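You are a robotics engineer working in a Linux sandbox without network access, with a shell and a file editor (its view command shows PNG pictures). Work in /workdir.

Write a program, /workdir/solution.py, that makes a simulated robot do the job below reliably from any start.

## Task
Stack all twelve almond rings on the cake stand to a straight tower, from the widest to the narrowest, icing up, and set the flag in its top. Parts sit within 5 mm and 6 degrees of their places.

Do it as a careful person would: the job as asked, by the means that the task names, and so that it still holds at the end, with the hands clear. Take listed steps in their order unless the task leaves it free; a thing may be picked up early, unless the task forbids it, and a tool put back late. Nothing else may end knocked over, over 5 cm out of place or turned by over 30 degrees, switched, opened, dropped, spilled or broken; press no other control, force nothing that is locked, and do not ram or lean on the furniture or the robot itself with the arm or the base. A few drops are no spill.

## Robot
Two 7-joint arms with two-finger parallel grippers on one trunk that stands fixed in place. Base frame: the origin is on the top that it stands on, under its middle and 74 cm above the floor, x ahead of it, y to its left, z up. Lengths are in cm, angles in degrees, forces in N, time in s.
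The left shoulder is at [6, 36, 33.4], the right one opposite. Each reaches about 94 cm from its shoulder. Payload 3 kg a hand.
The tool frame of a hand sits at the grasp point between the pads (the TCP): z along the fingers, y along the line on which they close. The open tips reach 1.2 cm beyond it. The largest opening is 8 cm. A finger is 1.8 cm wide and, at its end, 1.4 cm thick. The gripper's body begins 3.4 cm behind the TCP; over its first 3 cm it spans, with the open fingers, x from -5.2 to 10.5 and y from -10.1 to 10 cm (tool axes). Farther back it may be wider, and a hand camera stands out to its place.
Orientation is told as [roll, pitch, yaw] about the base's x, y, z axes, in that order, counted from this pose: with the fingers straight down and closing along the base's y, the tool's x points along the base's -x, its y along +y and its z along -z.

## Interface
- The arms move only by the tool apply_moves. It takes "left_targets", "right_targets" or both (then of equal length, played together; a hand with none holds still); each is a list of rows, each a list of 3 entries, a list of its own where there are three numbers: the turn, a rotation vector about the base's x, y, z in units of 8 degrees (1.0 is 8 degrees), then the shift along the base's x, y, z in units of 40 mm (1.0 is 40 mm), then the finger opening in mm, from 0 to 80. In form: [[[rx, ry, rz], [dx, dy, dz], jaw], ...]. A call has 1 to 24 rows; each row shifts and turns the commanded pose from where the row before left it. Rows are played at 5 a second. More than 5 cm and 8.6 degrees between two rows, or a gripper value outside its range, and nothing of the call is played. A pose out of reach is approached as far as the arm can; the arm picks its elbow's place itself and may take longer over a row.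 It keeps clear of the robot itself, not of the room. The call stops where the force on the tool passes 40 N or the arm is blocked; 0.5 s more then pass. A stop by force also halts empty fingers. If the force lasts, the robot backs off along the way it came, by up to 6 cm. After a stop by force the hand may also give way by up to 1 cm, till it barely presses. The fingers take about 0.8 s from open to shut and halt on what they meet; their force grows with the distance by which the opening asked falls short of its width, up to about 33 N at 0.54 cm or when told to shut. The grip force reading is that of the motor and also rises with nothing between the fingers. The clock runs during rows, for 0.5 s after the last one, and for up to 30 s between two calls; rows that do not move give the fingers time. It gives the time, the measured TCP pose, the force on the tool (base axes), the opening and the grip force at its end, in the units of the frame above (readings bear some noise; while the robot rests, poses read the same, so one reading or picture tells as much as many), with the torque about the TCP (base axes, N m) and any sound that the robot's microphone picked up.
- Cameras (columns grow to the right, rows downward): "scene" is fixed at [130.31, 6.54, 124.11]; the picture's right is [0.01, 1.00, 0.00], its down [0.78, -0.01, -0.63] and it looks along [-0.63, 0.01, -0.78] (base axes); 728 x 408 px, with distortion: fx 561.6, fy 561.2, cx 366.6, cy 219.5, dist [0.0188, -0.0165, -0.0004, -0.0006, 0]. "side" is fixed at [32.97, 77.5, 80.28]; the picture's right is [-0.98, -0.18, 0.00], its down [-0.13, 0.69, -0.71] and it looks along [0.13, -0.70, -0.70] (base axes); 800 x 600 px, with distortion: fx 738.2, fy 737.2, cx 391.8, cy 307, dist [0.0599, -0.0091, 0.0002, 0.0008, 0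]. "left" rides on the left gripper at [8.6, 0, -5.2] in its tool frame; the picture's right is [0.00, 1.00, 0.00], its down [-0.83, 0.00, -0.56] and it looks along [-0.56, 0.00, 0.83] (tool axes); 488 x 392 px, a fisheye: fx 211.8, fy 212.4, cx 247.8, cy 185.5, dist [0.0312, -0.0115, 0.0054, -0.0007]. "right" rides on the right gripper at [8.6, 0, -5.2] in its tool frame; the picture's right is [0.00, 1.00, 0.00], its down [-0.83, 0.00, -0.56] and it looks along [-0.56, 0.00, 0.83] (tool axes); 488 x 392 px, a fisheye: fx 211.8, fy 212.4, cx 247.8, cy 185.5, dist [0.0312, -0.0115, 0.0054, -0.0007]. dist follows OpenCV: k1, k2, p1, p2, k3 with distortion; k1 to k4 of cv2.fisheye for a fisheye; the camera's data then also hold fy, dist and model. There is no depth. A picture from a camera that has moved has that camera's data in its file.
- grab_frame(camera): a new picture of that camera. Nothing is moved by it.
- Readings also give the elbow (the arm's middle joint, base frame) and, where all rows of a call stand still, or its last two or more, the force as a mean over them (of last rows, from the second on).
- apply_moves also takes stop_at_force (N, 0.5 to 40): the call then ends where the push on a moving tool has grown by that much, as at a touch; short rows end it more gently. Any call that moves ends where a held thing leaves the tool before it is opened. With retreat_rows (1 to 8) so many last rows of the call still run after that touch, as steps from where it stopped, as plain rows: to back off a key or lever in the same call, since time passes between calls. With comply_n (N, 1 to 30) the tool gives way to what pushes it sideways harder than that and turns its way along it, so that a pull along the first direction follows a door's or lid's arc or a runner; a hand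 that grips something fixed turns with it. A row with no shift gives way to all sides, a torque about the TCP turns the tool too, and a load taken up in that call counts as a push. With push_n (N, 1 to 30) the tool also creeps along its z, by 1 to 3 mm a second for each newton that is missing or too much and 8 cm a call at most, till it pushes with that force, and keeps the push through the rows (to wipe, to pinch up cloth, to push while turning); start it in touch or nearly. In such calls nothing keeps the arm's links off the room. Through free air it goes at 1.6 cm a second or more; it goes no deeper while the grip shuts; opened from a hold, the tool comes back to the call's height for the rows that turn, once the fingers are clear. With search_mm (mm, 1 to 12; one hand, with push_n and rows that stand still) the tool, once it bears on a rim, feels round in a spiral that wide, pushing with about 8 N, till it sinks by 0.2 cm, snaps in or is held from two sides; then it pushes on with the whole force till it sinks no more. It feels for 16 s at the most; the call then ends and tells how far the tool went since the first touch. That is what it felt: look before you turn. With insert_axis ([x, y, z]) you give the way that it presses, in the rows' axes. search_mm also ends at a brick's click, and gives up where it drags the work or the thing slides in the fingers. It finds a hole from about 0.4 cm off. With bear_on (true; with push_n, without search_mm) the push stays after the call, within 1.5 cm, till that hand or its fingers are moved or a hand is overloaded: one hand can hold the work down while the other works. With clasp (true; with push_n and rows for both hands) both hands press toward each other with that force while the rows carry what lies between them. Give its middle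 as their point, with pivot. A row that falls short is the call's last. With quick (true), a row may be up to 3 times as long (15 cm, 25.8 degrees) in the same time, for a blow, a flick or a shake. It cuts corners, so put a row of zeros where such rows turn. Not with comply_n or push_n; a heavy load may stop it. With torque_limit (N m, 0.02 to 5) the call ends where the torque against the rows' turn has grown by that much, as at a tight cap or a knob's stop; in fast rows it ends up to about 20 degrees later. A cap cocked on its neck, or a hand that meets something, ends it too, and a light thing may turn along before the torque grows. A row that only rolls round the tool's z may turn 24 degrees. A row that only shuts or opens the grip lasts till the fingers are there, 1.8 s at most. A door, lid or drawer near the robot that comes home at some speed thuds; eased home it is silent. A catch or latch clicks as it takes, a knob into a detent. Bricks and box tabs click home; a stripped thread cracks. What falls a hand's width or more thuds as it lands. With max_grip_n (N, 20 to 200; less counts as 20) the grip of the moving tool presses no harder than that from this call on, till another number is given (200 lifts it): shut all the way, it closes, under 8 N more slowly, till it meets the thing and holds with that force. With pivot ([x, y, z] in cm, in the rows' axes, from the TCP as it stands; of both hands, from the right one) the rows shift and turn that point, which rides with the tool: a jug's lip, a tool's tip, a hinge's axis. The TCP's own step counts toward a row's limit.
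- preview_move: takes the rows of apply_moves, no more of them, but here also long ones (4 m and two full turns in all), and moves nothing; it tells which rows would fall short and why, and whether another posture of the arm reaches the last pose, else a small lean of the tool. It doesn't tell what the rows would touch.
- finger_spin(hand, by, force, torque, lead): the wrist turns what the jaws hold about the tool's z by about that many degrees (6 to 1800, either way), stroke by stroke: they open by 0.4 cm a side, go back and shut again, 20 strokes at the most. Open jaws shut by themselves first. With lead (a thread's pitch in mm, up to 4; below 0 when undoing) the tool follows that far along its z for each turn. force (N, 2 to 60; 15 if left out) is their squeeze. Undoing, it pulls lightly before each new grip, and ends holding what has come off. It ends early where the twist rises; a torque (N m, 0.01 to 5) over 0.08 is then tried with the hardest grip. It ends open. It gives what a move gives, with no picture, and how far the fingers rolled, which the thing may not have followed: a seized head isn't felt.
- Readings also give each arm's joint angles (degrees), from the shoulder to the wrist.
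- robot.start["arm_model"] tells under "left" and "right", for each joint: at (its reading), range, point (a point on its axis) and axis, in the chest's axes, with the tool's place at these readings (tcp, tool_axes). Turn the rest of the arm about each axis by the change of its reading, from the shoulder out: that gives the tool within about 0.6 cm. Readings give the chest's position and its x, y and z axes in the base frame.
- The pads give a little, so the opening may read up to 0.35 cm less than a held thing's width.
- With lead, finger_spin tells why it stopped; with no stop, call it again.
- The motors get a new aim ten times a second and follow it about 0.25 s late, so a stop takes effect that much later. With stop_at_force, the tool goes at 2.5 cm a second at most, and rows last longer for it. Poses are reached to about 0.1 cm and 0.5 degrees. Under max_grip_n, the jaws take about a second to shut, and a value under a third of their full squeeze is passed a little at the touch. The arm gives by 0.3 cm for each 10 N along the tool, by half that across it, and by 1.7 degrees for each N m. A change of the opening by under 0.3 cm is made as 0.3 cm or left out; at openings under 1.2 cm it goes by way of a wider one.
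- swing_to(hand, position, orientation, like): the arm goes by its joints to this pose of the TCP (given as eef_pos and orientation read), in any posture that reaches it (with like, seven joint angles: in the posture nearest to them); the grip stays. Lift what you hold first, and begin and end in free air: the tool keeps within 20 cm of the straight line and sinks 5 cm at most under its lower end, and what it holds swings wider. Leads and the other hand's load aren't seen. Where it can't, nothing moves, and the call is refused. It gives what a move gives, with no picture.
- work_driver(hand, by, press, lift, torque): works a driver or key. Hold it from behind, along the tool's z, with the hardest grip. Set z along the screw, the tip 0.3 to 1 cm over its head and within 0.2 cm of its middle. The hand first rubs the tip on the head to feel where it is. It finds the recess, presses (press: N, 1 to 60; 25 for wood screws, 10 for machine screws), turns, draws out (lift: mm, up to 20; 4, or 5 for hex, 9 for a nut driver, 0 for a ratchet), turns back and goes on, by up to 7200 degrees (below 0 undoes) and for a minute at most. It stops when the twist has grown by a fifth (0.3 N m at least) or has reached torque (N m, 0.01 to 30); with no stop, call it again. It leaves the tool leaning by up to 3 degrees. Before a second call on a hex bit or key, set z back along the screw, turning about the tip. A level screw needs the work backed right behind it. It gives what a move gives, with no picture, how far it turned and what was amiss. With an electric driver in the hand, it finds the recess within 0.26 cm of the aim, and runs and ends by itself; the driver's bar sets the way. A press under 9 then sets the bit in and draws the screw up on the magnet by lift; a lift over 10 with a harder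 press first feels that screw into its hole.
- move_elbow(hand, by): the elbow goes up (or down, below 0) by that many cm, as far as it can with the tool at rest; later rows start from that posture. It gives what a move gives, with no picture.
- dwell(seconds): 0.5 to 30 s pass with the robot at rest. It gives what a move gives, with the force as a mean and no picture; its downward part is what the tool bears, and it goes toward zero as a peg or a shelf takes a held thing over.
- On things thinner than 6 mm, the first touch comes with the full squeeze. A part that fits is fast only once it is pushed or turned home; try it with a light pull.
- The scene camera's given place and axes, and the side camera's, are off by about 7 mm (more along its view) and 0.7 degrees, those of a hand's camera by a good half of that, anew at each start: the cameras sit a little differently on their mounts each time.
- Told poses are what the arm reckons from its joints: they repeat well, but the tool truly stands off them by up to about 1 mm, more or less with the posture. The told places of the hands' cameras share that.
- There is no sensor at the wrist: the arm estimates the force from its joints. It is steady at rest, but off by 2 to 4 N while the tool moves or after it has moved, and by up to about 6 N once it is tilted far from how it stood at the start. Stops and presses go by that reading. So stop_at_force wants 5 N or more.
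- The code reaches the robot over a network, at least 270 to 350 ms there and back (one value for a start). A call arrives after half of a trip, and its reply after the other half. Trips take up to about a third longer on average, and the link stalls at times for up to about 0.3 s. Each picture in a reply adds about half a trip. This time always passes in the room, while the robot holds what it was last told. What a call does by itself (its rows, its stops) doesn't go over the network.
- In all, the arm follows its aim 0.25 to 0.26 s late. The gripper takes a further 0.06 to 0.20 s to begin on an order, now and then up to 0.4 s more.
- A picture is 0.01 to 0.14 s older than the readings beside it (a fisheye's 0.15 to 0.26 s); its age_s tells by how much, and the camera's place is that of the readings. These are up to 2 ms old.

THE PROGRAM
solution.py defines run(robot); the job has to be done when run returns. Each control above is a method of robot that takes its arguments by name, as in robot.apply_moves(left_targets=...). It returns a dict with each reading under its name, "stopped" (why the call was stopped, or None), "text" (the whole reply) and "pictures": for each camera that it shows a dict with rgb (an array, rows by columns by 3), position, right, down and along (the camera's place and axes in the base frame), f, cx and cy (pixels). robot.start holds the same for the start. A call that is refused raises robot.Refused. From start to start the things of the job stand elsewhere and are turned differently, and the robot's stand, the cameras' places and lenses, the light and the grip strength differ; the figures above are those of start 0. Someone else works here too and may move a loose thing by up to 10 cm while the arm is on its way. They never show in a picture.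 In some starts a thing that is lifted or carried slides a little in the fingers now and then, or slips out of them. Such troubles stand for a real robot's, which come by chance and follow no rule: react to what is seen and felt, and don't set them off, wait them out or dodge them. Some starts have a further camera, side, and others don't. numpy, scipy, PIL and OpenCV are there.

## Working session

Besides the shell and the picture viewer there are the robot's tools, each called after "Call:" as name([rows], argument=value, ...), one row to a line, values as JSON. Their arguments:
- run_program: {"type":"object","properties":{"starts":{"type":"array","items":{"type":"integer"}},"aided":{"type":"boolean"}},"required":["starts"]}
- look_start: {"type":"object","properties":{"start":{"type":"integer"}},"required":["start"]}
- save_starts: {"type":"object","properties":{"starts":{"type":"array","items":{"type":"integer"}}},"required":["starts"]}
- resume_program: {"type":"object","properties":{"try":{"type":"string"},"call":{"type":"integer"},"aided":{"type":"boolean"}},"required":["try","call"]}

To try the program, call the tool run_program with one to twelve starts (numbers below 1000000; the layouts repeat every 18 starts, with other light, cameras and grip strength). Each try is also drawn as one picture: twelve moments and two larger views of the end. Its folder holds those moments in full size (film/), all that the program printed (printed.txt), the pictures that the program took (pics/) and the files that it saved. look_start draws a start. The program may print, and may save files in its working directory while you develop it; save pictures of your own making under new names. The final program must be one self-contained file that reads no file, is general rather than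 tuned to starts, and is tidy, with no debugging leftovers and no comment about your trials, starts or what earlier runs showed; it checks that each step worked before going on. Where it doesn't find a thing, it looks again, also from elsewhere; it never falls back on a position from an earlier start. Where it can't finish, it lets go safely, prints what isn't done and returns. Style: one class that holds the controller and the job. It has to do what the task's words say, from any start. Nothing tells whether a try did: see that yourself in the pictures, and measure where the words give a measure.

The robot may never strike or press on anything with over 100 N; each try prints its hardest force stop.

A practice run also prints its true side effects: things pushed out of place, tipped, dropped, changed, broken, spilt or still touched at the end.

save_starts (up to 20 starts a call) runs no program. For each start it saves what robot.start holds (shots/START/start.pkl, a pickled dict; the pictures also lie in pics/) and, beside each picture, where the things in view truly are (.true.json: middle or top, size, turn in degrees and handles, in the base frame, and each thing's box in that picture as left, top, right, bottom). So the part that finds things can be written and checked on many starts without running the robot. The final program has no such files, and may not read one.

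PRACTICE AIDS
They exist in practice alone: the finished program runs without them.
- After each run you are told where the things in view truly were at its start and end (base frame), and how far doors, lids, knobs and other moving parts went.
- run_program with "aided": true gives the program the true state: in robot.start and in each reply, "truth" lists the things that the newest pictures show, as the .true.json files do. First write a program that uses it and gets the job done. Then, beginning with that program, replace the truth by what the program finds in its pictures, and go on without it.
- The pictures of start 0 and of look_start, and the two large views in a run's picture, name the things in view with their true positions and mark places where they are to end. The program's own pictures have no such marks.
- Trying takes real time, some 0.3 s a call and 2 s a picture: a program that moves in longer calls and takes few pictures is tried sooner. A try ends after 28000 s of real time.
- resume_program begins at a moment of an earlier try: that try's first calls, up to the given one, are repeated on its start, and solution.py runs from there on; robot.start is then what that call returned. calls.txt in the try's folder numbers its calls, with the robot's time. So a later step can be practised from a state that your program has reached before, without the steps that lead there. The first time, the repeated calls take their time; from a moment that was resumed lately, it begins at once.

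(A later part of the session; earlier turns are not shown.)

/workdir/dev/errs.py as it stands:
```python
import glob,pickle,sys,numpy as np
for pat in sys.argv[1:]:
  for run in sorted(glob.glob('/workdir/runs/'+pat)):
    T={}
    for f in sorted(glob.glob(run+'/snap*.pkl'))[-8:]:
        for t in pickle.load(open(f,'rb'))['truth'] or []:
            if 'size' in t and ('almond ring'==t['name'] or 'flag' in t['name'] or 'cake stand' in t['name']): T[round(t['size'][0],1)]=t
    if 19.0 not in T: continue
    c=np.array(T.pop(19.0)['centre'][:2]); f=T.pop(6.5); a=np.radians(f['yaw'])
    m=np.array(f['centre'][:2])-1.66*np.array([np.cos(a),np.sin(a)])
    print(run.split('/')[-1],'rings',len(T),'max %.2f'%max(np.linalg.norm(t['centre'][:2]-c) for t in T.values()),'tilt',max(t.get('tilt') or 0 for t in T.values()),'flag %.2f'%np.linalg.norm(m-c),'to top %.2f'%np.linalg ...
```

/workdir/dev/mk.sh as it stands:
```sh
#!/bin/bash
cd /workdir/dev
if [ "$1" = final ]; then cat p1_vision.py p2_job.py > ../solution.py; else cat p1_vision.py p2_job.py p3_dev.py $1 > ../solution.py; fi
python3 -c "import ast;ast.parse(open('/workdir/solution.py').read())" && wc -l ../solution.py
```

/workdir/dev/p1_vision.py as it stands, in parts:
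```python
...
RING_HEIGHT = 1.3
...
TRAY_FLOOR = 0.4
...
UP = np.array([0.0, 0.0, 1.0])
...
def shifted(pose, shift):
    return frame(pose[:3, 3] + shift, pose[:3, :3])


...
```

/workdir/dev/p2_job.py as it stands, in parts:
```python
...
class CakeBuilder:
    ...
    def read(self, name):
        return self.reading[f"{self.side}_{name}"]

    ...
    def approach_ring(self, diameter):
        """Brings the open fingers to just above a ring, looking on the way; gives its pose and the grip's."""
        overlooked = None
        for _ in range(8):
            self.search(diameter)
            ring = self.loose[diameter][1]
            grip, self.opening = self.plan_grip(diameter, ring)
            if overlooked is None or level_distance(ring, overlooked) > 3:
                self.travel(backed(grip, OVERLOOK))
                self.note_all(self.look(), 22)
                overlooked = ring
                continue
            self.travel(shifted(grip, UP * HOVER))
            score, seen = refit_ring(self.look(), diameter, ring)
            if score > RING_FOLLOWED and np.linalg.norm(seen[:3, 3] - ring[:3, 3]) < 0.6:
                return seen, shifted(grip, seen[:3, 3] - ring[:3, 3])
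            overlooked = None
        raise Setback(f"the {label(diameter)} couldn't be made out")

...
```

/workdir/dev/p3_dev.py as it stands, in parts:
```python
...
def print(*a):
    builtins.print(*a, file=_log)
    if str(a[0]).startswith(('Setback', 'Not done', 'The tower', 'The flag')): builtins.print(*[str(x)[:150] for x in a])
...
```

```bash
cd /workdir/dev; python3 - <<'E'
import re,glob,numpy as np
for f in sorted(glob.glob('/workdir/runs/081_*/log.txt')+glob.glob('/workdir/runs/07[02]_*/log.txt')):
    z=[float(m[1]) for m in re.finditer(r'approach_ring refit_ring 0\.[89]\d* \(array\(\[\s*\S+\s*,\s*\S+\s*,\s*([\d.]+)\s*\]',open(f).read())]
    print(f.split('/')[3],len(z),np.round([np.min(z),np.median(z),np.max(z)],2),end=' | ')
E
echo; grep -l "passed its limit" ../runs/0[5-8]*/log.txt
```

```text
070_start48 12 [1.   1.05 1.14] | 070_start50 13 [0.96 1.01 1.07] | 070_start54 12 [0.99 1.02 1.1 ] | 070_start55 12 [1.   1.06 1.12] | 070_start56 13 [0.96 0.99 1.03] | 070_start57 12 [1.04 1.07 1.11] | 070_start58 13 [0.96 1.01 1.05] | 070_start59 3 [0.99 1.   1.01] | 070_start60 13 [0.95 1.04 2.3 ] | 070_start61 12 [1.02 1.05 1.11] | 070_start62 11 [0.99 1.02 1.09] | 070_start63 12 [0.99 1.   1.1 ] | 072_start50 12 [0.99 1.03 1.11] | 072_start59 12 [0.96 0.98 1.17] | 072_start64 12 [1.01 1.05 1.1 ] | 072_start65 13 [0.97 1.06 1.09] | 072_start66 12 [1.16 1.2  1.23] | 072_start67 14 [0.98 1.01 2.32] | 072_start68 13 [0.99 1.04 1.1 ] | 072_start69 12 [0.99 1.02 1.05] | 081_start76 14 [0.81 0.94 1.03] | 081_start77 13 [1.08 1.13 1.16] | 081_start78 12 [0.99 1.03 1.11] | 081_start79 12 [0.99 1.02 1.05] | 081_start80 13 [1.05 1.1  1.13] | 081_start81 12 [1.02 1.06 1.1 ] | 081_start82 12 [0.97 1.02 1.03] | 081_start83 12 [0.98 1.03 1.06] | 081_start84 13 [1.03 1.06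 1.1 ] | 081_start85 12 [1.   1.05 1.1 ] | 081_start86 13 [0.93 1.05 1.08] | 081_start87 12 [1.03 1.08 1.19] | 
../runs/081_start76/log.txt
```

```bash
cd /workdir/dev; python3 - <<'E'
s=open('p2_job.py').read()
old='''                return seen, shifted(grip, seen[:3, 3] - ring[:3, 3])
'''
new='''                sunk = TRAY_FLOOR + RING_HEIGHT / 2 - seen[2, 3]
                on_tray = diameter not in self.homes and 0 < sunk < 0.3
                return seen, shifted(grip, seen[:3, 3] - ring[:3, 3] + UP * sunk * on_tray)
'''
assert old in s; s=s.replace(old,new)
open('p2_job.py','w').write(s)
E
./mk.sh; grep -h "^mount" ../runs/081_start76/log.txt; grep -h "calibrate find_stand" ../runs/081_start76/log.txt | cut -c1-100; grep -c "calibrate find_stand" ../runs/081_*/log.txt | cut -d: -f2 | tr '\n' ' '
```

```text
1622 ../solution.py
mount [-0.58  0.03 -0.3  -0.17 -0.15 -0.72]
    calibrate find_stand 1.0 (array([38.41,  6.38,  2.65]), np.float64(0.0))
    calibrate find_stand 1.0 (array([38.07,  6.51,  2.57]), np.float64(0.0))
    calibrate find_stand 1.0 (array([38.45,  6.25,  2.66]), np.float64(0.0))
    calibrate find_stand 0.96 (array([37.86,  6.19,  2.56]), np.float64(0.0))
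    calibrate find_stand 1.0 (array([38.12,  6.17,  2.58]), np.float64(0.0))
    calibrate find_stand 0.95 (array([37.7 ,  6.14,  2.6 ]), np.float64(0.0))
6 6 6 6 6 6 6 6 6 6 6 6 
```

Call:
run_program(starts=[76,88,89,90,91,92,93,94,95,96,97,98], aided=true)

```text
start 76: the program ran to its end; ended at 532 s after 326 calls; force stops 0; side effects: none; picture: runs/082_start76/film.png
truly, at the start (base frame, cm): china cake stand middle [37.9, 6.4, 1.7], turned 50.0 degrees; almond ring middle [8.6, -15.4, 1.1], turned 48.0 degrees; almond ring middle [60.0, 36.7, 1.1], turned 81.0 degrees; almond ring middle [28.5, -13.9, 1.1], turned 122.0 degrees; almond ring middle [60.4, 17.1, 1.1], turned 155.0 degrees; almond ring middle [71.5, 27.0, 1.1], turned -168.0 degrees; almond ring middle [17.8, -2.7, 1.1], turned -127.0 degrees; almond ring middle [48.4, 28.3, 1.1], turned -94.0 degrees; almond ring middle [18.8, -29.2, 1.1], turned 118.0 degrees; almond ring middle [8.6, -15.4, 1.1], turned -16.0 degrees; almond ring middle [60.0, 36.7, 1.1], turned 17.0 degrees; almond ring middle [28.5, -13.9, 1.1], turned 58.0 degrees; almond ring middle [60.4, 17.1, 1.1], turned 91.0 degrees; marzipan top with flag middle [51.6, 19.5, 4.2], turned 54.0 degrees; almond ring tray middle [59.6, 26.9, 0.7], turned 44.0 degrees
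truly, at the end (base frame, cm): china cake stand middle [37.9, 6.4, 1.7], turned 50.0 degrees; almond ring middle [37.9, 6.3, 4.1], turned 93.0 degrees; almond ring middle [38.0, 6.3, 5.4], turned 37.0 degrees; almond ring middle [37.9, 6.4, 6.7], turned 149.0 degrees; almond ring middle [37.9, 6.4, 8.0], turned 127.0 degrees; almond ring middle [37.9, 6.4, 9.3], turned 160.0 degrees; almond ring middle [37.9, 6.4, 10.5], turned -78.0 degrees; almond ring middle [37.9, 6.3, 11.8], turned -129.0 degrees; almond ring middle [37.9, 6.3, 13.1], turned 145.0 degrees; almond ring middle [37.9, 6.3, 14.4], turned 32.0 degrees; almond ring middle [37.9, 6.2, 15.7], turned -25.0 degrees; almond ring middle [37.9, 6.3, 17.0], turned 74.0 degrees; almond ring middle [37.9, 6.4, 18.3], turned 70.0 degrees; marzipan top with flag middle [39.0, 7.4, 21.8], turned 44.0 degrees; almond ring sheet middle [18.0, -14.8, 0.4], turned 48.0 degrees
truly, parts that move: pink cake box left front ear turns from 90 (shut) to 0 (open) degrees: -0 at the start, -0 to -0 on the way, -0 at the end; pink cake box right front ear turns from 90 (shut) to 0 (open) degrees: -0 at the start, -0 to -0 on the way, -0 at the end
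The flag is 24.74 cm and 1.0 degrees off its place.
The flag is 0.18 cm and 1.5 degrees off its place.
The tower stands and the flag is set.

start 88: the program ran to its end; ended at 527 s after 325 calls; force stops 0; side effects: none; picture: runs/082_start88/film.png
truly, at the start (base frame, cm): china cake stand middle [39.6, 8.4, 1.7], turned 44.0 degrees; almond ring middle [8.9, -16.5, 1.1], turned 52.0 degrees; almond ring middle [61.9, 34.9, 1.1], turned 88.0 degrees; almond ring middle [28.7, -13.5, 1.1], turned 126.0 degrees; almond ring middle [64.7, 15.4, 1.1], turned 162.0 degrees; almond ring middle [74.5, 26.5, 1.1], turned -161.0 degrees; almond ring middle [17.2, -3.2, 1.1], turned -123.0 degrees; almond ring middle [51.4, 25.1, 1.1], turned -87.0 degrees; almond ring middle [19.9, -27.5, 1.1], turned -49.0 degrees; almond ring middle [8.9, -16.5, 1.1], turned -12.0 degrees; almond ring middle [61.9, 34.9, 1.1], turned 24.0 degrees; almond ring middle [28.7, -13.5, 1.1], turned 62.0 degrees; almond ring middle [64.7, 15.4, 1.1], turned 98.0 degrees; marzipan top with flag middle [55.6, 16.7, 4.2], turned 61.0 degrees; almond ring tray middle [62.7, 25.0, 0.7], turned 51.0 degrees; almond ring sheet middle [18.3, -15.1, 0.4], turned 52.0 degrees
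truly, at the end (base frame, cm): china cake stand middle [39.6, 8.4, 1.7], turned 44.0 degrees; almond ring middle [39.6, 8.5, 4.1], turned 125.0 degrees; almond ring middle [39.6, 8.3, 5.4], turned 52.0 degrees; almond ring middle [39.6, 8.3, 6.7], turned 154.0 degrees; almond ring middle [39.6, 8.4, 8.0], turned 142.0 degrees; almond ring middle [39.6, 8.4, 9.3], turned 168.0 degrees; almond ring middle [39.6, 8.4, 10.5], turned -89.0 degrees; almond ring middle [39.6, 8.3, 11.8], turned -118.0 degrees; almond ring middle [39.6, 8.3, 13.1], turned -12.0 degrees; almond ring middle [39.6, 8.3, 14.4], turned 30.0 degrees; almond ring middle [39.6, 8.3, 15.7], turned -10.0 degrees; almond ring middle [39.7, 8.3, 17.0], turned 82.0 degrees; almond ring middle [39.6, 8.4, 18.3], turned 70.0 degrees; marzipan top with flag middle [40.8, 9.5, 21.8], turned 45.0 degrees; almond ring tray middle [62.7, 25.0, 0.7], turned 51.0 degrees; almond ring sheet middle [18.3, -15.1, 0.4], turned 52.0 degrees
truly, parts that move: pink cake box left inner wall turns from 90 (shut) to 0 (open) degrees: 0 at the start, 0 to 0 on the way, 0 at the end; pink cake box left front ear turns from 90 (shut) to 0 (open) degrees: -0 at the start, -0 to -0 on the way, -0 at the end
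The flag is 24.28 cm and 0.3 degrees off its place.
The flag is 0.07 cm and 0.4 degrees off its place.
The tower stands and the flag is set.

start 89: the program ran to its end; ended at 541 s after 388 calls; force stops 0; side effects: none; picture: runs/082_start89/film.png
truly, at the start (base frame, cm): china cake stand middle [37.1, 6.7, 1.7], turned 45.0 degrees; almond ring middle [10.2, -16.3, 1.1], turned 45.0 degrees; almond ring middle [60.5, 35.7, 1.1], turned 74.0 degrees; almond ring middle [30.1, -16.0, 1.1], turned 119.0 degrees; almond ring middle [58.5, 16.1, 1.1], turned 148.0 degrees; almond ring middle [70.6, 24.6, 1.1], turned -175.0 degrees; almond ring middle [20.2, -4.2, 1.1], turned -130.0 degrees; almond ring middle [47.9, 28.7, 1.1], turned -101.0 degrees; almond ring middle [20.7, -28.6, 1.1], turned 62.0 degrees; almond ring middle [10.2, -16.3, 1.1], turned -19.0 degrees; almond ring middle [60.5, 35.7, 1.1], turned 10.0 degrees; almond ring middle [30.1, -16.0, 1.1], turned 55.0 degrees; almond ring middle [58.5, 16.1, 1.1], turned 84.0 degrees; marzipan top with flag middle [50.0, 19.6, 4.2], turned 47.0 degrees; almond ring tray middle [58.8, 25.9, 0.7], turned 37.0 degrees; almond ring sheet middle [19.7, -16.2, 0.4], turned 45.0 degrees
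truly, at the end (base frame, cm): china cake stand middle [37.1, 6.7, 1.7], turned 45.0 degrees; almond ring middle [37.1, 6.7, 4.1], turned 100.0 degrees; almond ring middle [37.2, 6.8, 5.4], turned 37.0 degrees; almond ring middle [37.1, 6.7, 6.7], turned 140.0 degrees; almond ring middle [37.2, 6.7, 8.0], turned 133.0 degrees; almond ring middle [37.1, 6.7, 9.3], turned 145.0 degrees; almond ring middle [37.1, 6.7, 10.5], turned -101.0 degrees; almond ring middle [37.1, 6.8, 11.8], turned -134.0 degrees; almond ring middle [37.0, 6.9, 13.1], turned 54.0 degrees; almond ring middle [37.1, 6.7, 14.4], turned 22.0 degrees; almond ring middle [37.1, 6.7, 15.7], turned -30.0 degrees; almond ring middle [37.1, 6.8, 17.0], turned 73.0 degrees; almond ring middle [37.1, 6.7, 18.3], turned 55.0 degrees; marzipan top with flag middle [38.5, 7.4, 21.8], turned 28.0 degrees; almond ring sheet middle [19.7, -16.2, 0.4], turned 45.0 degrees; almond ring tray middle [58.8, 25.9, 0.7], turned 37.0 degrees
The flag is 24.09 cm and 1.1 degrees off its place.
The flag is 0.20 cm and 1.0 degrees off its place.
The tower stands and the flag is set.

start 90: the program ran to its end; ended at 605 s after 431 calls; force stops 0; side effects: none; picture: runs/082_start90/film.png
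truly, at the start (base frame, cm): china cake stand middle [38.6, 6.0, 1.7], turned 133.0 degrees; almond ring middle [12.3, -18.0, 1.1], turned 49.0 degrees; almond ring middle [58.7, 38.1, 1.1], turned 86.0 degrees; almond ring middle [32.2, -16.2, 1.1], turned 123.0 degrees; almond ring middle [60.7, 18.5, 1.1], turned 160.0 degrees; almond ring middle [70.9, 29.3, 1.1], turned -163.0 degrees; almond ring middle [21.4, -5.2, 1.1], turned -126.0 degrees; almond ring middle [47.9, 28.7, 1.1], turned -89.0 degrees; almond ring middle [22.6, -29.6, 1.1], turned -52.0 degrees; almond ring middle [12.3, -18.0, 1.1], turned -15.0 degrees; almond ring middle [58.7, 38.1, 1.1], turned 22.0 degrees; almond ring middle [32.2, -16.2, 1.1], turned 59.0 degrees; almond ring middle [60.7, 18.5, 1.1], turned 96.0 degrees; marzipan top with flag middle [51.7, 20.2, 4.2], turned 59.0 degrees; almond ring tray middle [59.1, 28.2, 0.7], turned 49.0 degrees
truly, at the end (base frame, cm): china cake stand middle [38.6, 6.0, 1.7], turned 133.0 degrees; almond ring middle [38.6, 5.9, 4.1], turned 91.0 degrees; almond ring middle [38.6, 5.9, 5.4], turned 36.0 degrees; almond ring middle [38.5, 6.1, 6.7], turned 150.0 degrees; almond ring middle [38.5, 5.9, 8.0], turned 140.0 degrees; almond ring middle [38.5, 6.0, 9.3], turned 154.0 degrees; almond ring middle [38.6, 5.9, 10.5], turned -109.0 degrees; almond ring middle [38.5, 5.9, 11.8], turned -113.0 degrees; almond ring middle [38.5, 6.0, 13.1], turned -42.0 degrees; almond ring middle [38.6, 5.9, 14.4], turned 32.0 degrees; almond ring middle [38.6, 5.9, 15.7], turned -15.0 degrees; almond ring middle [38.6, 5.9, 17.0], turned 82.0 degrees; almond ring middle [38.6, 5.9, 18.3], turned 89.0 degrees; marzipan top with flag middle [39.8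, 7.1, 21.8], turned 45.0 degrees; almond ring sheet middle [21.7, -17.2, 0.4], turned 49.0 degrees
truly, parts that move: pink cake box left inner wall turns from 90 (shut) to 0 (open) degrees: 0 at the start, 0 to 0 on the way, 0 at the end; pink cake box left front ear turns from 90 (shut) to 0 (open) degrees: -0 at the start, -0 to -0 on the way, -0 at the end
Setback: the move was cut short (stopped in row 7 (left hand): the held thing left the tool; the commanded pose is now the measured one).
The flag is 24.96 cm and 0.9 degrees off its place.
The flag is 0.08 cm and 0.5 degrees off its place.
The tower stands and the flag is set.

start 91: the program ran to its end; ended at 572 s after 355 calls; force stops 0; side effects: none; picture: runs/082_start91/film.png
truly, at the start (base frame, cm): china cake stand middle [37.1, 6.7, 1.7], turned 45.0 degrees; almond ring middle [9.5, -14.3, 1.1], turned 46.0 degrees; almond ring middle [59.5, 33.7, 1.1], turned 79.0 degrees; almond ring middle [29.4, -13.6, 1.1], turned 120.0 degrees; almond ring middle [59.2, 14.1, 1.1], turned 153.0 degrees; almond ring middle [70.6, 23.5, 1.1], turned -170.0 degrees; almond ring middle [19.2, -2.0, 1.1], turned -129.0 degrees; almond ring middle [47.6, 25.8, 1.1], turned -96.0 degrees; almond ring middle [19.1, -26.5, 1.1], turned -55.0 degrees; almond ring middle [9.5, -14.3, 1.1], turned -18.0 degrees; almond ring middle [59.5, 33.7, 1.1], turned 15.0 degrees; almond ring middle [29.4, -13.6, 1.1], turned 56.0 degrees; almond ring middle [59.2, 14.1, 1.1], turned 89.0 degrees; marzipan top with flag middle [50.4, 16.8, 4.2], turned 52.0 degrees; almond ring tray middle [58.7, 23.9, 0.7], turned 42.0 degrees
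truly, at the end (base frame, cm): china cake stand middle [37.1, 6.7, 1.7], turned 45.0 degrees; almond ring middle [37.1, 6.7, 4.1], turned 65.0 degrees; almond ring middle [37.2, 6.7, 5.4], turned 36.0 degrees; almond ring middle [37.1, 6.7, 6.7], turned 144.0 degrees; almond ring middle [37.1, 6.7, 8.0], turned 133.0 degrees; almond ring middle [37.2, 6.7, 9.3], turned 155.0 degrees; almond ring middle [37.1, 6.7, 10.5], turned -69.0 degrees; almond ring middle [37.2, 6.7, 11.8], turned -118.0 degrees; almond ring middle [37.1, 6.7, 13.1], turned -27.0 degrees; almond ring middle [37.1, 6.8, 14.4], turned 42.0 degrees; almond ring middle [37.1, 6.7, 15.7], turned -30.0 degrees; almond ring middle [37.1, 6.8, 17.0], turned 67.0 degrees; almond ring middle [37.1, 6.7, 18.3], turned 66.0 degrees; marzipan top with flag middle [38.2, 7.8, 21.8], turned 44.0 degrees; almond ring sheet middle [19.0, -14.1, 0.4], turned 46.0 degrees; almond ring tray middle [58.7, 23.9, 0.7], turned 42.0 degrees
Setback: the move was cut short (stopped in row 4 (left hand): the held thing left the tool; the commanded pose is now the measured one).
Setback: the move was cut short (stopped in row 4 (left hand): the held thing left the tool; the commanded pose is now the measured one).
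The flag is 23.16 cm and 1.2 degrees off its place.
The flag is 0.24 cm and 1.2 degrees off its place.
The tower stands and the flag is set.

start 92: the program ran to its end; ended at 605 s after 369 calls; force stops 0; side effects: none; picture: runs/082_start92/film.png
truly, at the start (base frame, cm): china cake stand middle [37.8, 6.5, 1.7], turned 43.0 degrees; almond ring middle [10.5, -18.1, 1.1], turned 52.0 degrees; almond ring middle [61.8, 35.1, 1.1], turned 79.0 degrees; almond ring middle [30.2, -15.4, 1.1], turned 126.0 degrees; almond ring middle [61.4, 15.4, 1.1], turned 153.0 degrees; almond ring middle [72.9, 24.8, 1.1], turned -170.0 degrees; almond ring middle [18.9, -4.9, 1.1], turned -123.0 degrees; almond ring middle [49.9, 27.1, 1.1], turned -96.0 degrees; almond ring middle [21.3, -29.2, 1.1], turned -49.0 degrees; almond ring middle [10.5, -18.1, 1.1], turned -12.0 degrees; almond ring middle [61.8, 35.1, 1.1], turned 15.0 degrees; almond ring middle [30.2, -15.4, 1.1], turned 62.0 degrees; almond ring middle [61.4, 15.4, 1.1], turned 89.0 degrees; marzipan top with flag middle [52.7, 18.1, 4.2], turned 52.0 degrees; almond ring tray middle [61.0, 25.2, 0.7], turned 42.0 degrees
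truly, at the end (base frame, cm): china cake stand middle [37.8, 6.5, 1.7], turned 43.0 degrees; almond ring middle [37.8, 6.5, 4.1], turned 66.0 degrees; almond ring middle [37.8, 6.4, 5.4], turned 36.0 degrees; almond ring middle [37.9, 6.5, 6.7], turned 145.0 degrees; almond ring middle [37.8, 6.5, 8.0], turned 133.0 degrees; almond ring middle [37.8, 6.4, 9.3], turned 152.0 degrees; almond ring middle [37.8, 6.5, 10.5], turned -87.0 degrees; almond ring middle [37.8, 6.4, 11.8], turned -135.0 degrees; almond ring middle [37.8, 6.4, 13.1], turned -20.0 degrees; almond ring middle [37.8, 6.4, 14.4], turned 30.0 degrees; almond ring middle [37.8, 6.5, 15.7], turned -30.0 degrees; almond ring middle [37.8, 6.4, 17.0], turned 82.0 degrees; almond ring middle [37.8, 6.5, 18.3], turned 70.0 degrees; marzipan top with flag middle [39.1, 7.2, 21.8], turned 28.0 degrees; almond ring sheet middle [19.9, -16.9, 0.4], turned 52.0 degrees
The flag is 24.58 cm and 0.6 degrees off its place.
The flag is 0.33 cm and 1.1 degrees off its place.
The tower stands and the flag is set.

start 93: the program ran to its end; ended at 615 s after 401 calls; force stops 0; side effects: none; picture: runs/082_start93/film.png
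truly, at the start (base frame, cm): china cake stand middle [37.1, 6.7, 1.7], turned 45.0 degrees; almond ring middle [9.3, -14.8, 1.1], turned 48.0 degrees; almond ring middle [60.9, 35.9, 1.1], turned 75.0 degrees; almond ring middle [29.2, -13.4, 1.1], turned 122.0 degrees; almond ring middle [59.1, 16.3, 1.1], turned 149.0 degrees; almond ring middle [71.1, 24.9, 1.1], turned -174.0 degrees; almond ring middle [18.6, -2.2, 1.1], turned -127.0 degrees; almond ring middle [48.4, 28.8, 1.1], turned -100.0 degrees; almond ring middle [19.4, -24.9, 1.1], turned 165.0 degrees; almond ring middle [9.3, -14.8, 1.1], turned -16.0 degrees; almond ring middle [60.9, 35.9, 1.1], turned 11.0 degrees; almond ring middle [29.2, -13.4, 1.1], turned 58.0 degrees; almond ring middle [59.1, 16.3, 1.1], turned 85.0 degrees; marzipan top with flag middle [50.5, 19.7, 4.2], turned 48.0 degrees; almond ring tray middle [59.3, 26.1, 0.7], turned 38.0 degrees; almond ring sheet middle [18.8, -14.2, 0.4], turned 48.0 degrees
truly, at the end (base frame, cm): china cake stand middle [37.1, 6.7, 1.7], turned 45.0 degrees; almond ring middle [37.1, 6.7, 4.1], turned 101.0 degrees; almond ring middle [37.1, 6.8, 5.4], turned 118.0 degrees; almond ring middle [37.1, 6.7, 6.7], turned 145.0 degrees; almond ring middle [37.0, 6.7, 8.0], turned 133.0 degrees; almond ring middle [37.1, 6.7, 9.3], turned 145.0 degrees; almond ring middle [37.2, 6.8, 10.5], turned -78.0 degrees; almond ring middle [37.2, 6.7, 11.8], turned -131.0 degrees; almond ring middle [37.1, 6.7, 13.1], turned 179.0 degrees; almond ring middle [37.3, 6.7, 14.4], turned 13.0 degrees; almond ring middle [37.1, 6.7, 15.7], turned -30.0 degrees; almond ring middle [37.1, 6.7, 17.0], turned 77.0 degrees; almond ring middle [37.1, 6.8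, 18.3], turned 70.0 degrees; marzipan top with flag middle [38.5, 7.5, 21.8], turned 29.0 degrees; almond ring sheet middle [18.8, -14.2, 0.4], turned 48.0 degrees; almond ring tray middle [59.3, 26.1, 0.7], turned 38.0 degrees
Setback: the move was cut short (stopped in row 5 (left hand): the held thing left the tool; the commanded pose is now the measured one).
Setback: the 13.2 cm ring couldn't be made out.
Setback: the move was cut short (stopped in row 18 (left hand): the held thing left the tool; the commanded pose is now the measured one).
The flag is 24.43 cm and 0.6 degrees off its place.
The flag is 0.20 cm and 1.3 degrees off its place.
The tower stands and the flag is set.

start 94: the program ran to its end; ended at 521 s after 336 calls; force stops 0; side effects: none; picture: runs/082_start94/film.png
truly, at the start (base frame, cm): china cake stand middle [37.9, 6.4, 1.7], turned 51.0 degrees; almond ring middle [8.6, -15.4, 1.1], turned 48.0 degrees; almond ring middle [60.0, 36.8, 1.1], turned 81.0 degrees; almond ring middle [28.5, -13.9, 1.1], turned 122.0 degrees; almond ring middle [60.4, 17.1, 1.1], turned 155.0 degrees; almond ring middle [71.5, 27.0, 1.1], turned -168.0 degrees; almond ring middle [17.8, -2.7, 1.1], turned -127.0 degrees; almond ring middle [48.4, 28.3, 1.1], turned -94.0 degrees; almond ring middle [18.8, -29.2, 1.1], turned 118.0 degrees; almond ring middle [8.6, -15.4, 1.1], turned -16.0 degrees; almond ring middle [60.0, 36.8, 1.1], turned 17.0 degrees; almond ring middle [28.5, -13.9, 1.1], turned 58.0 degrees; almond ring middle [60.4, 17.1, 1.1], turned 91.0 degrees; marzipan top with flag middle [51.6, 19.5, 4.2], turned 54.0 degrees; almond ring tray middle [59.6, 26.9, 0.7], turned 44.0 degrees
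truly, at the end (base frame, cm): china cake stand middle [37.9, 6.4, 1.7], turned 51.0 degrees; almond ring middle [38.0, 6.3, 4.1], turned 108.0 degrees; almond ring middle [37.9, 6.3, 5.4], turned 7.0 degrees; almond ring middle [37.9, 6.4, 6.7], turned 151.0 degrees; almond ring middle [37.9, 6.3, 8.0], turned 131.0 degrees; almond ring middle [37.8, 6.4, 9.3], turned 156.0 degrees; almond ring middle [37.9, 6.4, 10.5], turned -102.0 degrees; almond ring middle [37.9, 6.3, 11.8], turned -120.0 degrees; almond ring middle [37.9, 6.3, 13.1], turned 144.0 degrees; almond ring middle [37.9, 6.4, 14.4], turned 30.0 degrees; almond ring middle [37.9, 6.4, 15.7], turned -16.0 degrees; almond ring middle [38.0, 6.3, 17.0], turned 82.0 degrees; almond ring middle [37.8, 6.5, 18.3], turned 70.0 degrees; marzipan top with flag middle [38.9, 7.6, 21.8], turned 44.0 degrees; almond ring sheet middle [18.0, -14.8, 0.4], turned 48.0 degrees
Setback: the move was cut short (stopped in row 5 (left hand): the held thing left the tool; the commanded pose is now the measured one).
The flag is 24.66 cm and 0.3 degrees off its place.
The flag is 0.35 cm and 1.2 degrees off its place.
The tower stands and the flag is set.

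start 95: the program ran to its end; ended at 478 s after 308 calls; force stops 0; side effects: none; picture: runs/082_start95/film.png
truly, at the start (base frame, cm): china cake stand middle [36.3, 5.8, 1.7], turned 46.0 degrees; almond ring middle [10.1, -17.7, 1.1], turned 46.0 degrees; almond ring middle [57.9, 37.3, 1.1], turned 87.0 degrees; almond ring middle [30.0, -16.9, 1.1], turned 120.0 degrees; almond ring middle [60.4, 17.8, 1.1], turned 161.0 degrees; almond ring middle [70.3, 28.9, 1.1], turned -162.0 degrees; almond ring middle [19.7, -5.4, 1.1], turned -129.0 degrees; almond ring middle [47.3, 27.7, 1.1], turned -88.0 degrees; almond ring middle [19.8, -29.9, 1.1], turned -55.0 degrees; almond ring middle [10.1, -17.7, 1.1], turned -18.0 degrees; almond ring middle [57.9, 37.3, 1.1], turned 23.0 degrees; almond ring middle [30.0, -16.9, 1.1], turned 56.0 degrees; almond ring middle [60.4, 17.8, 1.1], turned 97.0 degrees; marzipan top with flag middle [51.4, 19.3, 4.2], turned 60.0 degrees; almond ring tray middle [58.5, 27.5, 0.7], turned 50.0 degrees
truly, at the end (base frame, cm): china cake stand middle [36.3, 5.8, 1.7], turned 46.0 degrees; almond ring middle [36.3, 5.8, 4.1], turned 71.0 degrees; almond ring middle [36.3, 5.7, 5.4], turned 9.0 degrees; almond ring middle [36.3, 5.8, 6.7], turned 130.0 degrees; almond ring middle [36.3, 5.8, 8.0], turned 132.0 degrees; almond ring middle [36.3, 5.8, 9.3], turned 154.0 degrees; almond ring middle [36.2, 5.8, 10.5], turned -92.0 degrees; almond ring middle [36.2, 5.8, 11.8], turned -127.0 degrees; almond ring middle [36.3, 5.7, 13.1], turned -27.0 degrees; almond ring middle [36.2, 5.7, 14.4], turned 27.0 degrees; almond ring middle [36.3, 5.7, 15.7], turned -25.0 degrees; almond ring middle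 [36.3, 5.8, 17.0], turned 77.0 degrees; almond ring middle [36.3, 5.8, 18.3], turned 70.0 degrees; marzipan top with flag middle [37.4, 7.0, 21.8], turned 45.0 degrees; almond ring tray middle [58.5, 27.5, 0.7], turned 50.0 degrees; almond ring sheet middle [19.5, -17.4, 0.4], turned 46.0 degrees
The flag is 25.56 cm and 0.7 degrees off its place.
The flag is 0.16 cm and 0.9 degrees off its place.
The tower stands and the flag is set.

start 96: the program ran to its end; ended at 490 s after 309 calls; force stops 0; side effects: none; picture: runs/082_start96/film.png
truly, at the start (base frame, cm): china cake stand middle [37.1, 6.7, 1.7], turned 45.0 degrees; almond ring middle [8.9, -15.1, 1.1], turned 47.0 degrees; almond ring middle [57.5, 37.3, 1.1], turned 90.0 degrees; almond ring middle [28.8, -13.8, 1.1], turned 121.0 degrees; almond ring middle [61.1, 18.0, 1.1], turned 164.0 degrees; almond ring middle [70.4, 29.5, 1.1], turned -159.0 degrees; almond ring middle [17.0, -2.4, 1.1], turned 62.0 degrees; almond ring middle [47.4, 27.1, 1.1], turned -85.0 degrees; almond ring middle [18.8, -27.0, 1.1], turned -54.0 degrees; almond ring middle [8.9, -15.1, 1.1], turned -17.0 degrees; almond ring middle [57.5, 37.3, 1.1], turned 26.0 degrees; almond ring middle [28.8, -13.8, 1.1], turned 57.0 degrees; almond ring middle [61.1, 18.0, 1.1], turned 100.0 degrees; marzipan top with flag middle [51.9, 18.9, 4.2], turned 63.0 degrees; almond ring tray middle [58.7, 27.5, 0.7], turned 53.0 degrees
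truly, at the end (base frame, cm): china cake stand middle [37.1, 6.7, 1.7], turned 45.0 degrees; almond ring middle [37.2, 6.7, 4.1], turned 67.0 degrees; almond ring middle [37.1, 6.7, 5.4], turned 49.0 degrees; almond ring middle [37.2, 6.7, 6.7], turned 139.0 degrees; almond ring middle [37.1, 6.7, 8.0], turned 147.0 degrees; almond ring middle [37.2, 6.7, 9.3], turned 161.0 degrees; almond ring middle [37.2, 6.7, 10.5], turned 104.0 degrees; almond ring middle [37.2, 6.7, 11.8], turned -119.0 degrees; almond ring middle [37.2, 6.6, 13.1], turned -23.0 degrees; almond ring middle [37.2, 6.6, 14.4], turned 23.0 degrees; almond ring middle [37.2, 6.7, 15.7], turned -20.0 degrees; almond ring middle [37.1, 6.7, 17.0], turned 77.0 degrees; almond ring middle [37.1, 6.7, 18.3], turned 130.0 degrees; marzipan top with flag middle [38.2, 7.8, 21.8], turned 44.0 degrees; almond ring sheet middle [18.3, -14.6, 0.4], turned 47.0 degrees
The flag is 24.96 cm and 0.6 degrees off its place.
The flag is 0.15 cm and 1.3 degrees off its place.
The tower stands and the flag is set.

start 97: the program ran to its end; ended at 555 s after 356 calls; force stops 0; side effects: none; picture: runs/082_start97/film.png
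truly, at the start (base frame, cm): china cake stand middle [38.4, 6.0, 1.7], turned 48.0 degrees; almond ring middle [9.2, -13.2, 1.1], turned 45.0 degrees; almond ring middle [58.7, 35.3, 1.1], turned 90.0 degrees; almond ring middle [29.1, -12.9, 1.1], turned 119.0 degrees; almond ring middle [62.0, 15.9, 1.1], turned 164.0 degrees; almond ring middle [71.5, 27.3, 1.1], turned -159.0 degrees; almond ring middle [19.2, -1.1, 1.1], turned -130.0 degrees; almond ring middle [48.5, 25.3, 1.1], turned -85.0 degrees; almond ring middle [18.1, -28.1, 1.1], turned -19.0 degrees; almond ring middle [9.2, -13.2, 1.1], turned -19.0 degrees; almond ring middle [58.7, 35.3, 1.1], turned 26.0 degrees; almond ring middle [29.1, -12.9, 1.1], turned 55.0 degrees; almond ring middle [62.0, 15.9, 1.1], turned 100.0 degrees; marzipan top with flag middle [52.9, 17.0, 4.2], turned 63.0 degrees; almond ring tray middle [59.8, 25.5, 0.7], turned 53.0 degrees
truly, at the end (base frame, cm): china cake stand middle [38.4, 6.0, 1.7], turned 48.0 degrees; almond ring middle [38.5, 5.9, 4.1], turned 90.0 degrees; almond ring middle [38.4, 5.9, 5.4], turned 69.0 degrees; almond ring middle [38.5, 6.0, 6.7], turned 145.0 degrees; almond ring middle [38.4, 6.0, 8.0], turned 148.0 degrees; almond ring middle [38.4, 6.0, 9.3], turned 160.0 degrees; almond ring middle [38.4, 5.9, 10.5], turned -116.0 degrees; almond ring middle [38.4, 5.9, 11.8], turned -115.0 degrees; almond ring middle [38.4, 5.9, 13.1], turned 15.0 degrees; almond ring middle [38.3, 6.0, 14.4], turned 22.0 degrees; almond ring middle [38.3, 5.9, 15.7], turned -10.0 degrees; almond ring middle [38.4, 5.9, 17.0], turned 72.0 degrees; almond ring middle [38.4, 6.0, 18.3], turned 70.0 degrees; marzipan top with flag middle [39.5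, 7.1, 21.8], turned 45.0 degrees; almond ring sheet middle [18.7, -13.1, 0.4], turned 45.0 degrees; almond ring tray middle [59.8, 25.5, 0.7], turned 53.0 degrees
The flag is 24.35 cm and 0.0 degrees off its place.
The flag is 0.08 cm and 0.7 degrees off its place.
The tower stands and the flag is set.

start 98: the program ran to its end; ended at 569 s after 387 calls; force stops 0; side effects: none; picture: runs/082_start98/film.png
truly, at the start (base frame, cm): china cake stand middle [37.1, 6.7, 1.7], turned 45.0 degrees; almond ring middle [9.1, -16.1, 1.1], turned 51.0 degrees; almond ring middle [63.3, 34.5, 1.1], turned 69.0 degrees; almond ring middle [28.9, -13.7, 1.1], turned 125.0 degrees; almond ring middle [59.8, 15.1, 1.1], turned 143.0 degrees; almond ring middle [72.6, 22.6, 1.1], turned -180.0 degrees; almond ring middle [17.8, -3.0, 1.1], turned -124.0 degrees; almond ring middle [50.3, 28.5, 1.1], turned -106.0 degrees; almond ring middle [19.3, -24.2, 1.1], turned 148.0 degrees; almond ring middle [9.1, -16.1, 1.1], turned -13.0 degrees; almond ring middle [63.3, 34.5, 1.1], turned 5.0 degrees; almond ring middle [28.9, -13.7, 1.1], turned 61.0 degrees; almond ring middle [59.8, 15.1, 1.1], turned 79.0 degrees; marzipan top with flag middle [51.6, 19.3, 4.2], turned 42.0 degrees; almond ring tray middle [60.9, 24.9, 0.7], turned 32.0 degrees
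truly, at the end (base frame, cm): china cake stand middle [37.1, 6.7, 1.7], turned 45.0 degrees; almond ring middle [37.2, 6.7, 4.1], turned 100.0 degrees; almond ring middle [37.2, 6.7, 5.4], turned 30.0 degrees; almond ring middle [37.2, 6.8, 6.7], turned 140.0 degrees; almond ring middle [37.1, 6.7, 8.0], turned 118.0 degrees; almond ring middle [37.2, 6.7, 9.3], turned 141.0 degrees; almond ring middle [37.2, 6.8, 10.5], turned -67.0 degrees; almond ring middle [37.2, 6.8, 11.8], turned -137.0 degrees; almond ring middle [37.1, 6.7, 13.1], turned 156.0 degrees; almond ring middle [37.2, 6.7, 14.4], turned 7.0 degrees; almond ring middle [37.2, 6.7, 15.7], turned -35.0 degrees; almond ring middle [37.2, 6.7, 17.0], turned 78.0 degrees; almond ring middle [37.1, 6.8, 18.3], turned 55.0 degrees; marzipan top with flag middle [38.5, 7.5, 21.8], turned 27.0 degrees; almond ring sheet middle [18.5, -15.0, 0.4], turned 51.0 degrees
Setback: the move was cut short (stopped in row 4 (left hand): the held thing left the tool; the commanded pose is now the measured one).
The flag is 24.78 cm and 0.6 degrees off its place.
The flag is 0.12 cm and 0.5 degrees off its place.
The tower stands and the flag is set.
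```

```bash
cd /workdir/dev; python3 errs.py '082_*' | awk '{print $1,$3,$5,$7,$9,$14,$16}' | tr '\n' ';'; echo; n=$(grep -n "^Setback" ../runs/082_start93/log.txt | head -1 | cut -d: -f1); sed -n "$((n-5)),$((n+70))p" ../runs/082_start93/log.txt | grep -v "^      pv\|check_tower find" | sed 's/ q \[.*//; s/ F \[.*//; s/np.float64//; s/array//' | cut -c1-150
```

```text
082_start76 12 0.20 0 0.18 21.8 1;082_start88 12 0.14 0 0.08 21.8 0;082_start89 12 0.22 0 0.10 21.8 1;082_start90 12 0.14 0 0.08 21.8 1;082_start91 12 0.10 0 0.11 21.8 1;082_start92 12 0.10 0 0.18 21.8 1;082_start93 12 0.20 0 0.05 21.8 1;082_start94 12 0.14 0 0.20 21.8 1;082_start95 12 0.14 0 0.08 21.8 0;082_start96 12 0.14 0 0.11 21.8 0;082_start97 12 0.14 0 0.10 21.8 0;082_start98 12 0.14 0 0.09 21.8 1;
      snap 21 ['carry_to', 'see_held_ring']
    see_held_ring follow_ring 0.97 (([60.89, 36.15,  3.93]), (0.3))
      TRUE 13.2 [60.8, 36.1, 4.0] -> [61.2, 30.5, 2.2] tilt 10 yaw 71.0
   !! 120.3 stopped in row 5 (left hand): the held thing left the tool; the commanded pose is now the measured one | heard None | clock: 120.3
      mv#78 t120 22 [59.75, 19.26, 6.14] [0.5, 0.0, -20.1] w 1.46 0.2
Setback: the move was cut short (stopped in row 5 (left hand): the held thing left the tool; the commanded pose is now the measured one).
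      mv#79 t122 4 [59.78, 19.26, 6.11] [0.5, -0.1, -20.0] w 2.46 0.1
      mv#80 t124 3 [59.77, 19.27, 6.1] [0.5, -0.1, -20.0] w 2.95 0.0
      mv#81 t126 5 [59.77, 19.2, 12.14] [0.5, -0.1, -20.0] w 2.95 0.0
      mv#83 t130 15 [37.39, 0.58, 13.84] [0.5, 20.1, -88.0] w 2.95 0.0
      snap 22 ['check_tower', 'look_down_at']
The 14.0 cm ring is 0.15 cm and 0.1 degrees off its place.
== ring 13.2
      mv#86 t136 17 [65.33, 19.65, 22.1] [-0.1, 20.2, -56.2] w 2.95 0.1
      snap 23 ['search', 'look_down_at']
      seen 13.2(61.1,30.6) 12.4(29.1,-13.2) 11.6(59.1,16.3) 10.8(71.1,24.9) 10.0(18.7,-2.0) 9.2(48.8,28.8) 8.4(19.5,-24.2) 7.6(9.3,-14.6) 6.8(60.9,35.
      mv#89 t141 9 [66.28, 33.23, 10.73] [0.1, 0.0, -64.0] w 2.56 0.0
      snap 24 ['pick_ring', 'approach_ring']
      seen 12.4(29.1,-13.2) 11.6(59.1,16.3) 10.8(71.1,24.9) 10.0(18.7,-2.0) 9.2(48.8,28.8) 8.4(19.5,-24.2) 7.6(9.3,-14.6) 6.8(60.9,36.3) 6.0(29.2,-13.
      mv#92 t145 8 [65.08, 25.87, 22.18] [0.2, 20.0, -50.6] w 2.56 0.0
      snap 25 ['search', 'look_down_at']
      seen 13.2(61.2,30.5) 12.4(29.1,-13.2) 11.6(59.1,16.3) 10.8(71.1,24.9) 10.0(18.7,-2.0) 9.2(48.5,28.9) 8.4(19.5,-24.2) 7.6(9.3,-14.6) 6.8(60.9,36.
      mv#95 t150 13 [66.41, 32.94, 3.17] [0.0, 0.0, -64.6] w 2.56 0.1
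      snap 26 ['pick_ring', 'approach_ring']
    approach_ring refit_ring 0.26 (([61.25, 30.44,  1.09]), (1.6))
      TRUE 13.2 [61.2, 30.5, 2.2] -> [60.4, 30.6, 1.8] tilt 7 yaw 74.0
      mv#98 t155 12 [56.05, 32.95, 10.82] [0.0, 0.2, -114.9] w 2.56 0.0
      snap 27 ['pick_ring', 'approach_ring']
      seen 12.4(29.1,-13.2) 11.6(59.1,16.3) 10.8(71.0,25.0) 10.0(18.7,-2.0) 9.2(48.5,29.0) 8.4(19.5,-24.2) 7.6(9.3,-14.6) 6.8(60.9,36.3) 6.0(29.2,-13.
      mv#101 t161 16 [65.23, 25.58, 22.22] [0.2, 20.0, -50.7] w 2.56 0.1
      snap 28 ['search', 'look_down_at']
      seen 13.2(60.4,30.6) 12.4(29.1,-13.2) 11.6(59.1,16.3) 10.8(71.0,25.0) 10.0(18.7,-2.0) 9.2(48.5,29.0) 8.4(19.5,-24.2) 7.6(9.3,-14.6) 6.8(60.9,36.
      mv#104 t166 9 [65.69, 32.75, 3.3] [0.2, 0.4, -67.8] w 2.56 0.1
      snap 29 ['pick_ring', 'approach_ring']
    approach_ring refit_ring 0.31 (([60.22, 30.66,  1.29]), (4.7))
      mv#107 t170 12 [55.3, 33.33, 10.83] [-0.1, 0.3, -117.9] w 2.56 0.1
      snap 30 ['pick_ring', 'approach_ring']
      seen 12.4(29.1,-13.2) 11.6(59.1,16.3) 10.8(71.0,25.0) 10.0(18.7,-2.0) 9.2(48.5,29.0) 8.4(19.5,-24.2) 7.6(9.3,-14.6) 6.8(60.9,36.3) 6.0(29.2,-13.
      mv#110 t177 16 [64.37, 25.74, 22.27] [0.1, 20.4, -50.8] w 2.56 0.0
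      snap 31 ['search', 'look_down_at']
      seen 13.2(60.4,30.6) 12.4(29.1,-13.2) 11.6(59.1,16.3) 10.8(71.0,25.0) 10.0(18.7,-2.0) 9.2(48.5,29.0) 8.4(19.5,-24.2) 7.6(9.3,-14.6) 6.8(60.9,36.
      mv#113 t181 9 [65.74, 32.77, 3.34] [0.1, 0.0, -68.0] w 2.56 0.0
      snap 32 ['pick_ring', 'approach_ring']
    approach_ring refit_ring 0.34 (([60.19, 30.62,  1.26]), (5.2))
      mv#116 t186 12 [55.29, 33.37, 10.89] [0.2, -0.2, -118.1] w 2.56 0.0
      snap 33 ['pick_ring', 'approach_ring']
      seen 12.4(29.1,-13.2) 11.6(59.1,16.3) 10.8(71.2,25.0) 10.0(18.7,-2.0) 9.2(48.5,29.0) 8.4(19.5,-24.2) 7.6(9.3,-14.6) 6.8(61.0,36.3) 6.0(29.2,-13.
      mv#119 t192 16 [64.37, 25.73, 22.15] [0.1, 19.9, -50.6] w 2.56 0.0
      snap 34 ['search', 'look_down_at']
      seen 13.2(60.4,30.6) 12.4(29.1,-13.2) 11.6(59.1,16.3) 10.8(71.2,25.0) 10.0(18.7,-2.0) 9.2(48.5,29.0) 8.4(19.5,-24.2) 7.6(9.3,-14.6) 6.8(60.9,36.
      mv#122 t196 9 [65.73, 32.75, 3.21] [0.0, 0.1, -68.2] w 2.56 0.2
      snap 35 ['pick_ring', 'approach_ring']
    approach_ring refit_ring 0.3 (([60.09, 30.78,  1.23]), (3.6))
Setback: the 13.2 cm ring couldn't be made out.
      mv#124 t198 3 [65.74, 32.78, 3.22] [0.0, 0.1, -68.2] w 3.07 0.0
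      mv#125 t200 5 [65.74, 32.76, 9.28] [0.0, 0.1, -68.1] w 3.07 0.0
      mv#127 t205 20 [37.36, 0.51, 13.82] [0.0, 19.8, -88.3] w 3.07 0.0
      snap 36 ['check_tower', 'look_down_at']
The 14.0 cm ring is 0.15 cm and 0.2 degrees off its place.
== ring 13.2
      mv#130 t212 18 [64.35, 25.73, 22.1] [-0.2, 20.1, -50.8] w 3.07 0.1
      snap 37 ['search', 'look_down_at']
      seen 13.2(60.3,30.6) 12.4(29.1,-13.2) 11.6(59.1,16.3) 10.8(71.2,25.0) 10.0(18.7,-2.0) 9.2(48.5,29.0) 8.4(19.5,-24.2) 7.6(9.3,-14.6) 6.8(60.9,36.
      mv#133 t216 9 [65.67, 32.77, 10.69] [0.1, 0.0, -68.3] w 2.37 0.0
      snap 38 ['pick_ring', 'approach_ring']
      seen 13.2(60.4,30.6) 12.4(29.1,-13.2) 11.6(59.1,16.3) 10.8(71.2,25.0) 10.0(18.7,-2.0) 9.2(48.5,29.0) 8.4(19.5,-24.2) 7.6(9.3,-14.6) 6.8(60.9,36.
      mv#136 t222 14 [55.9, 33.98, 4.45] [-3.9, -1.3, -127.9] w 2.37 0.0
      snap 39 ['pick_ring', 'approach_ring']
    approach_ring refit_ring 0.95 (([60.43, 30.65,  1.81]), (7.1))
      mv#138 t224 5 [55.99, 34.08, 2.97] [-3.9, -1.3, -127.9] w 2.37 0.0
      mv#139 t226 4 [55.99, 34.08, 2.97] [-3.9, -1.3, -127.9] w 1.62 9.7
      TRUE 13.2 [60.4, 30.6, 1.8] -> [60.3, 30.6, 4.8] tilt 7 yaw 74.0
```

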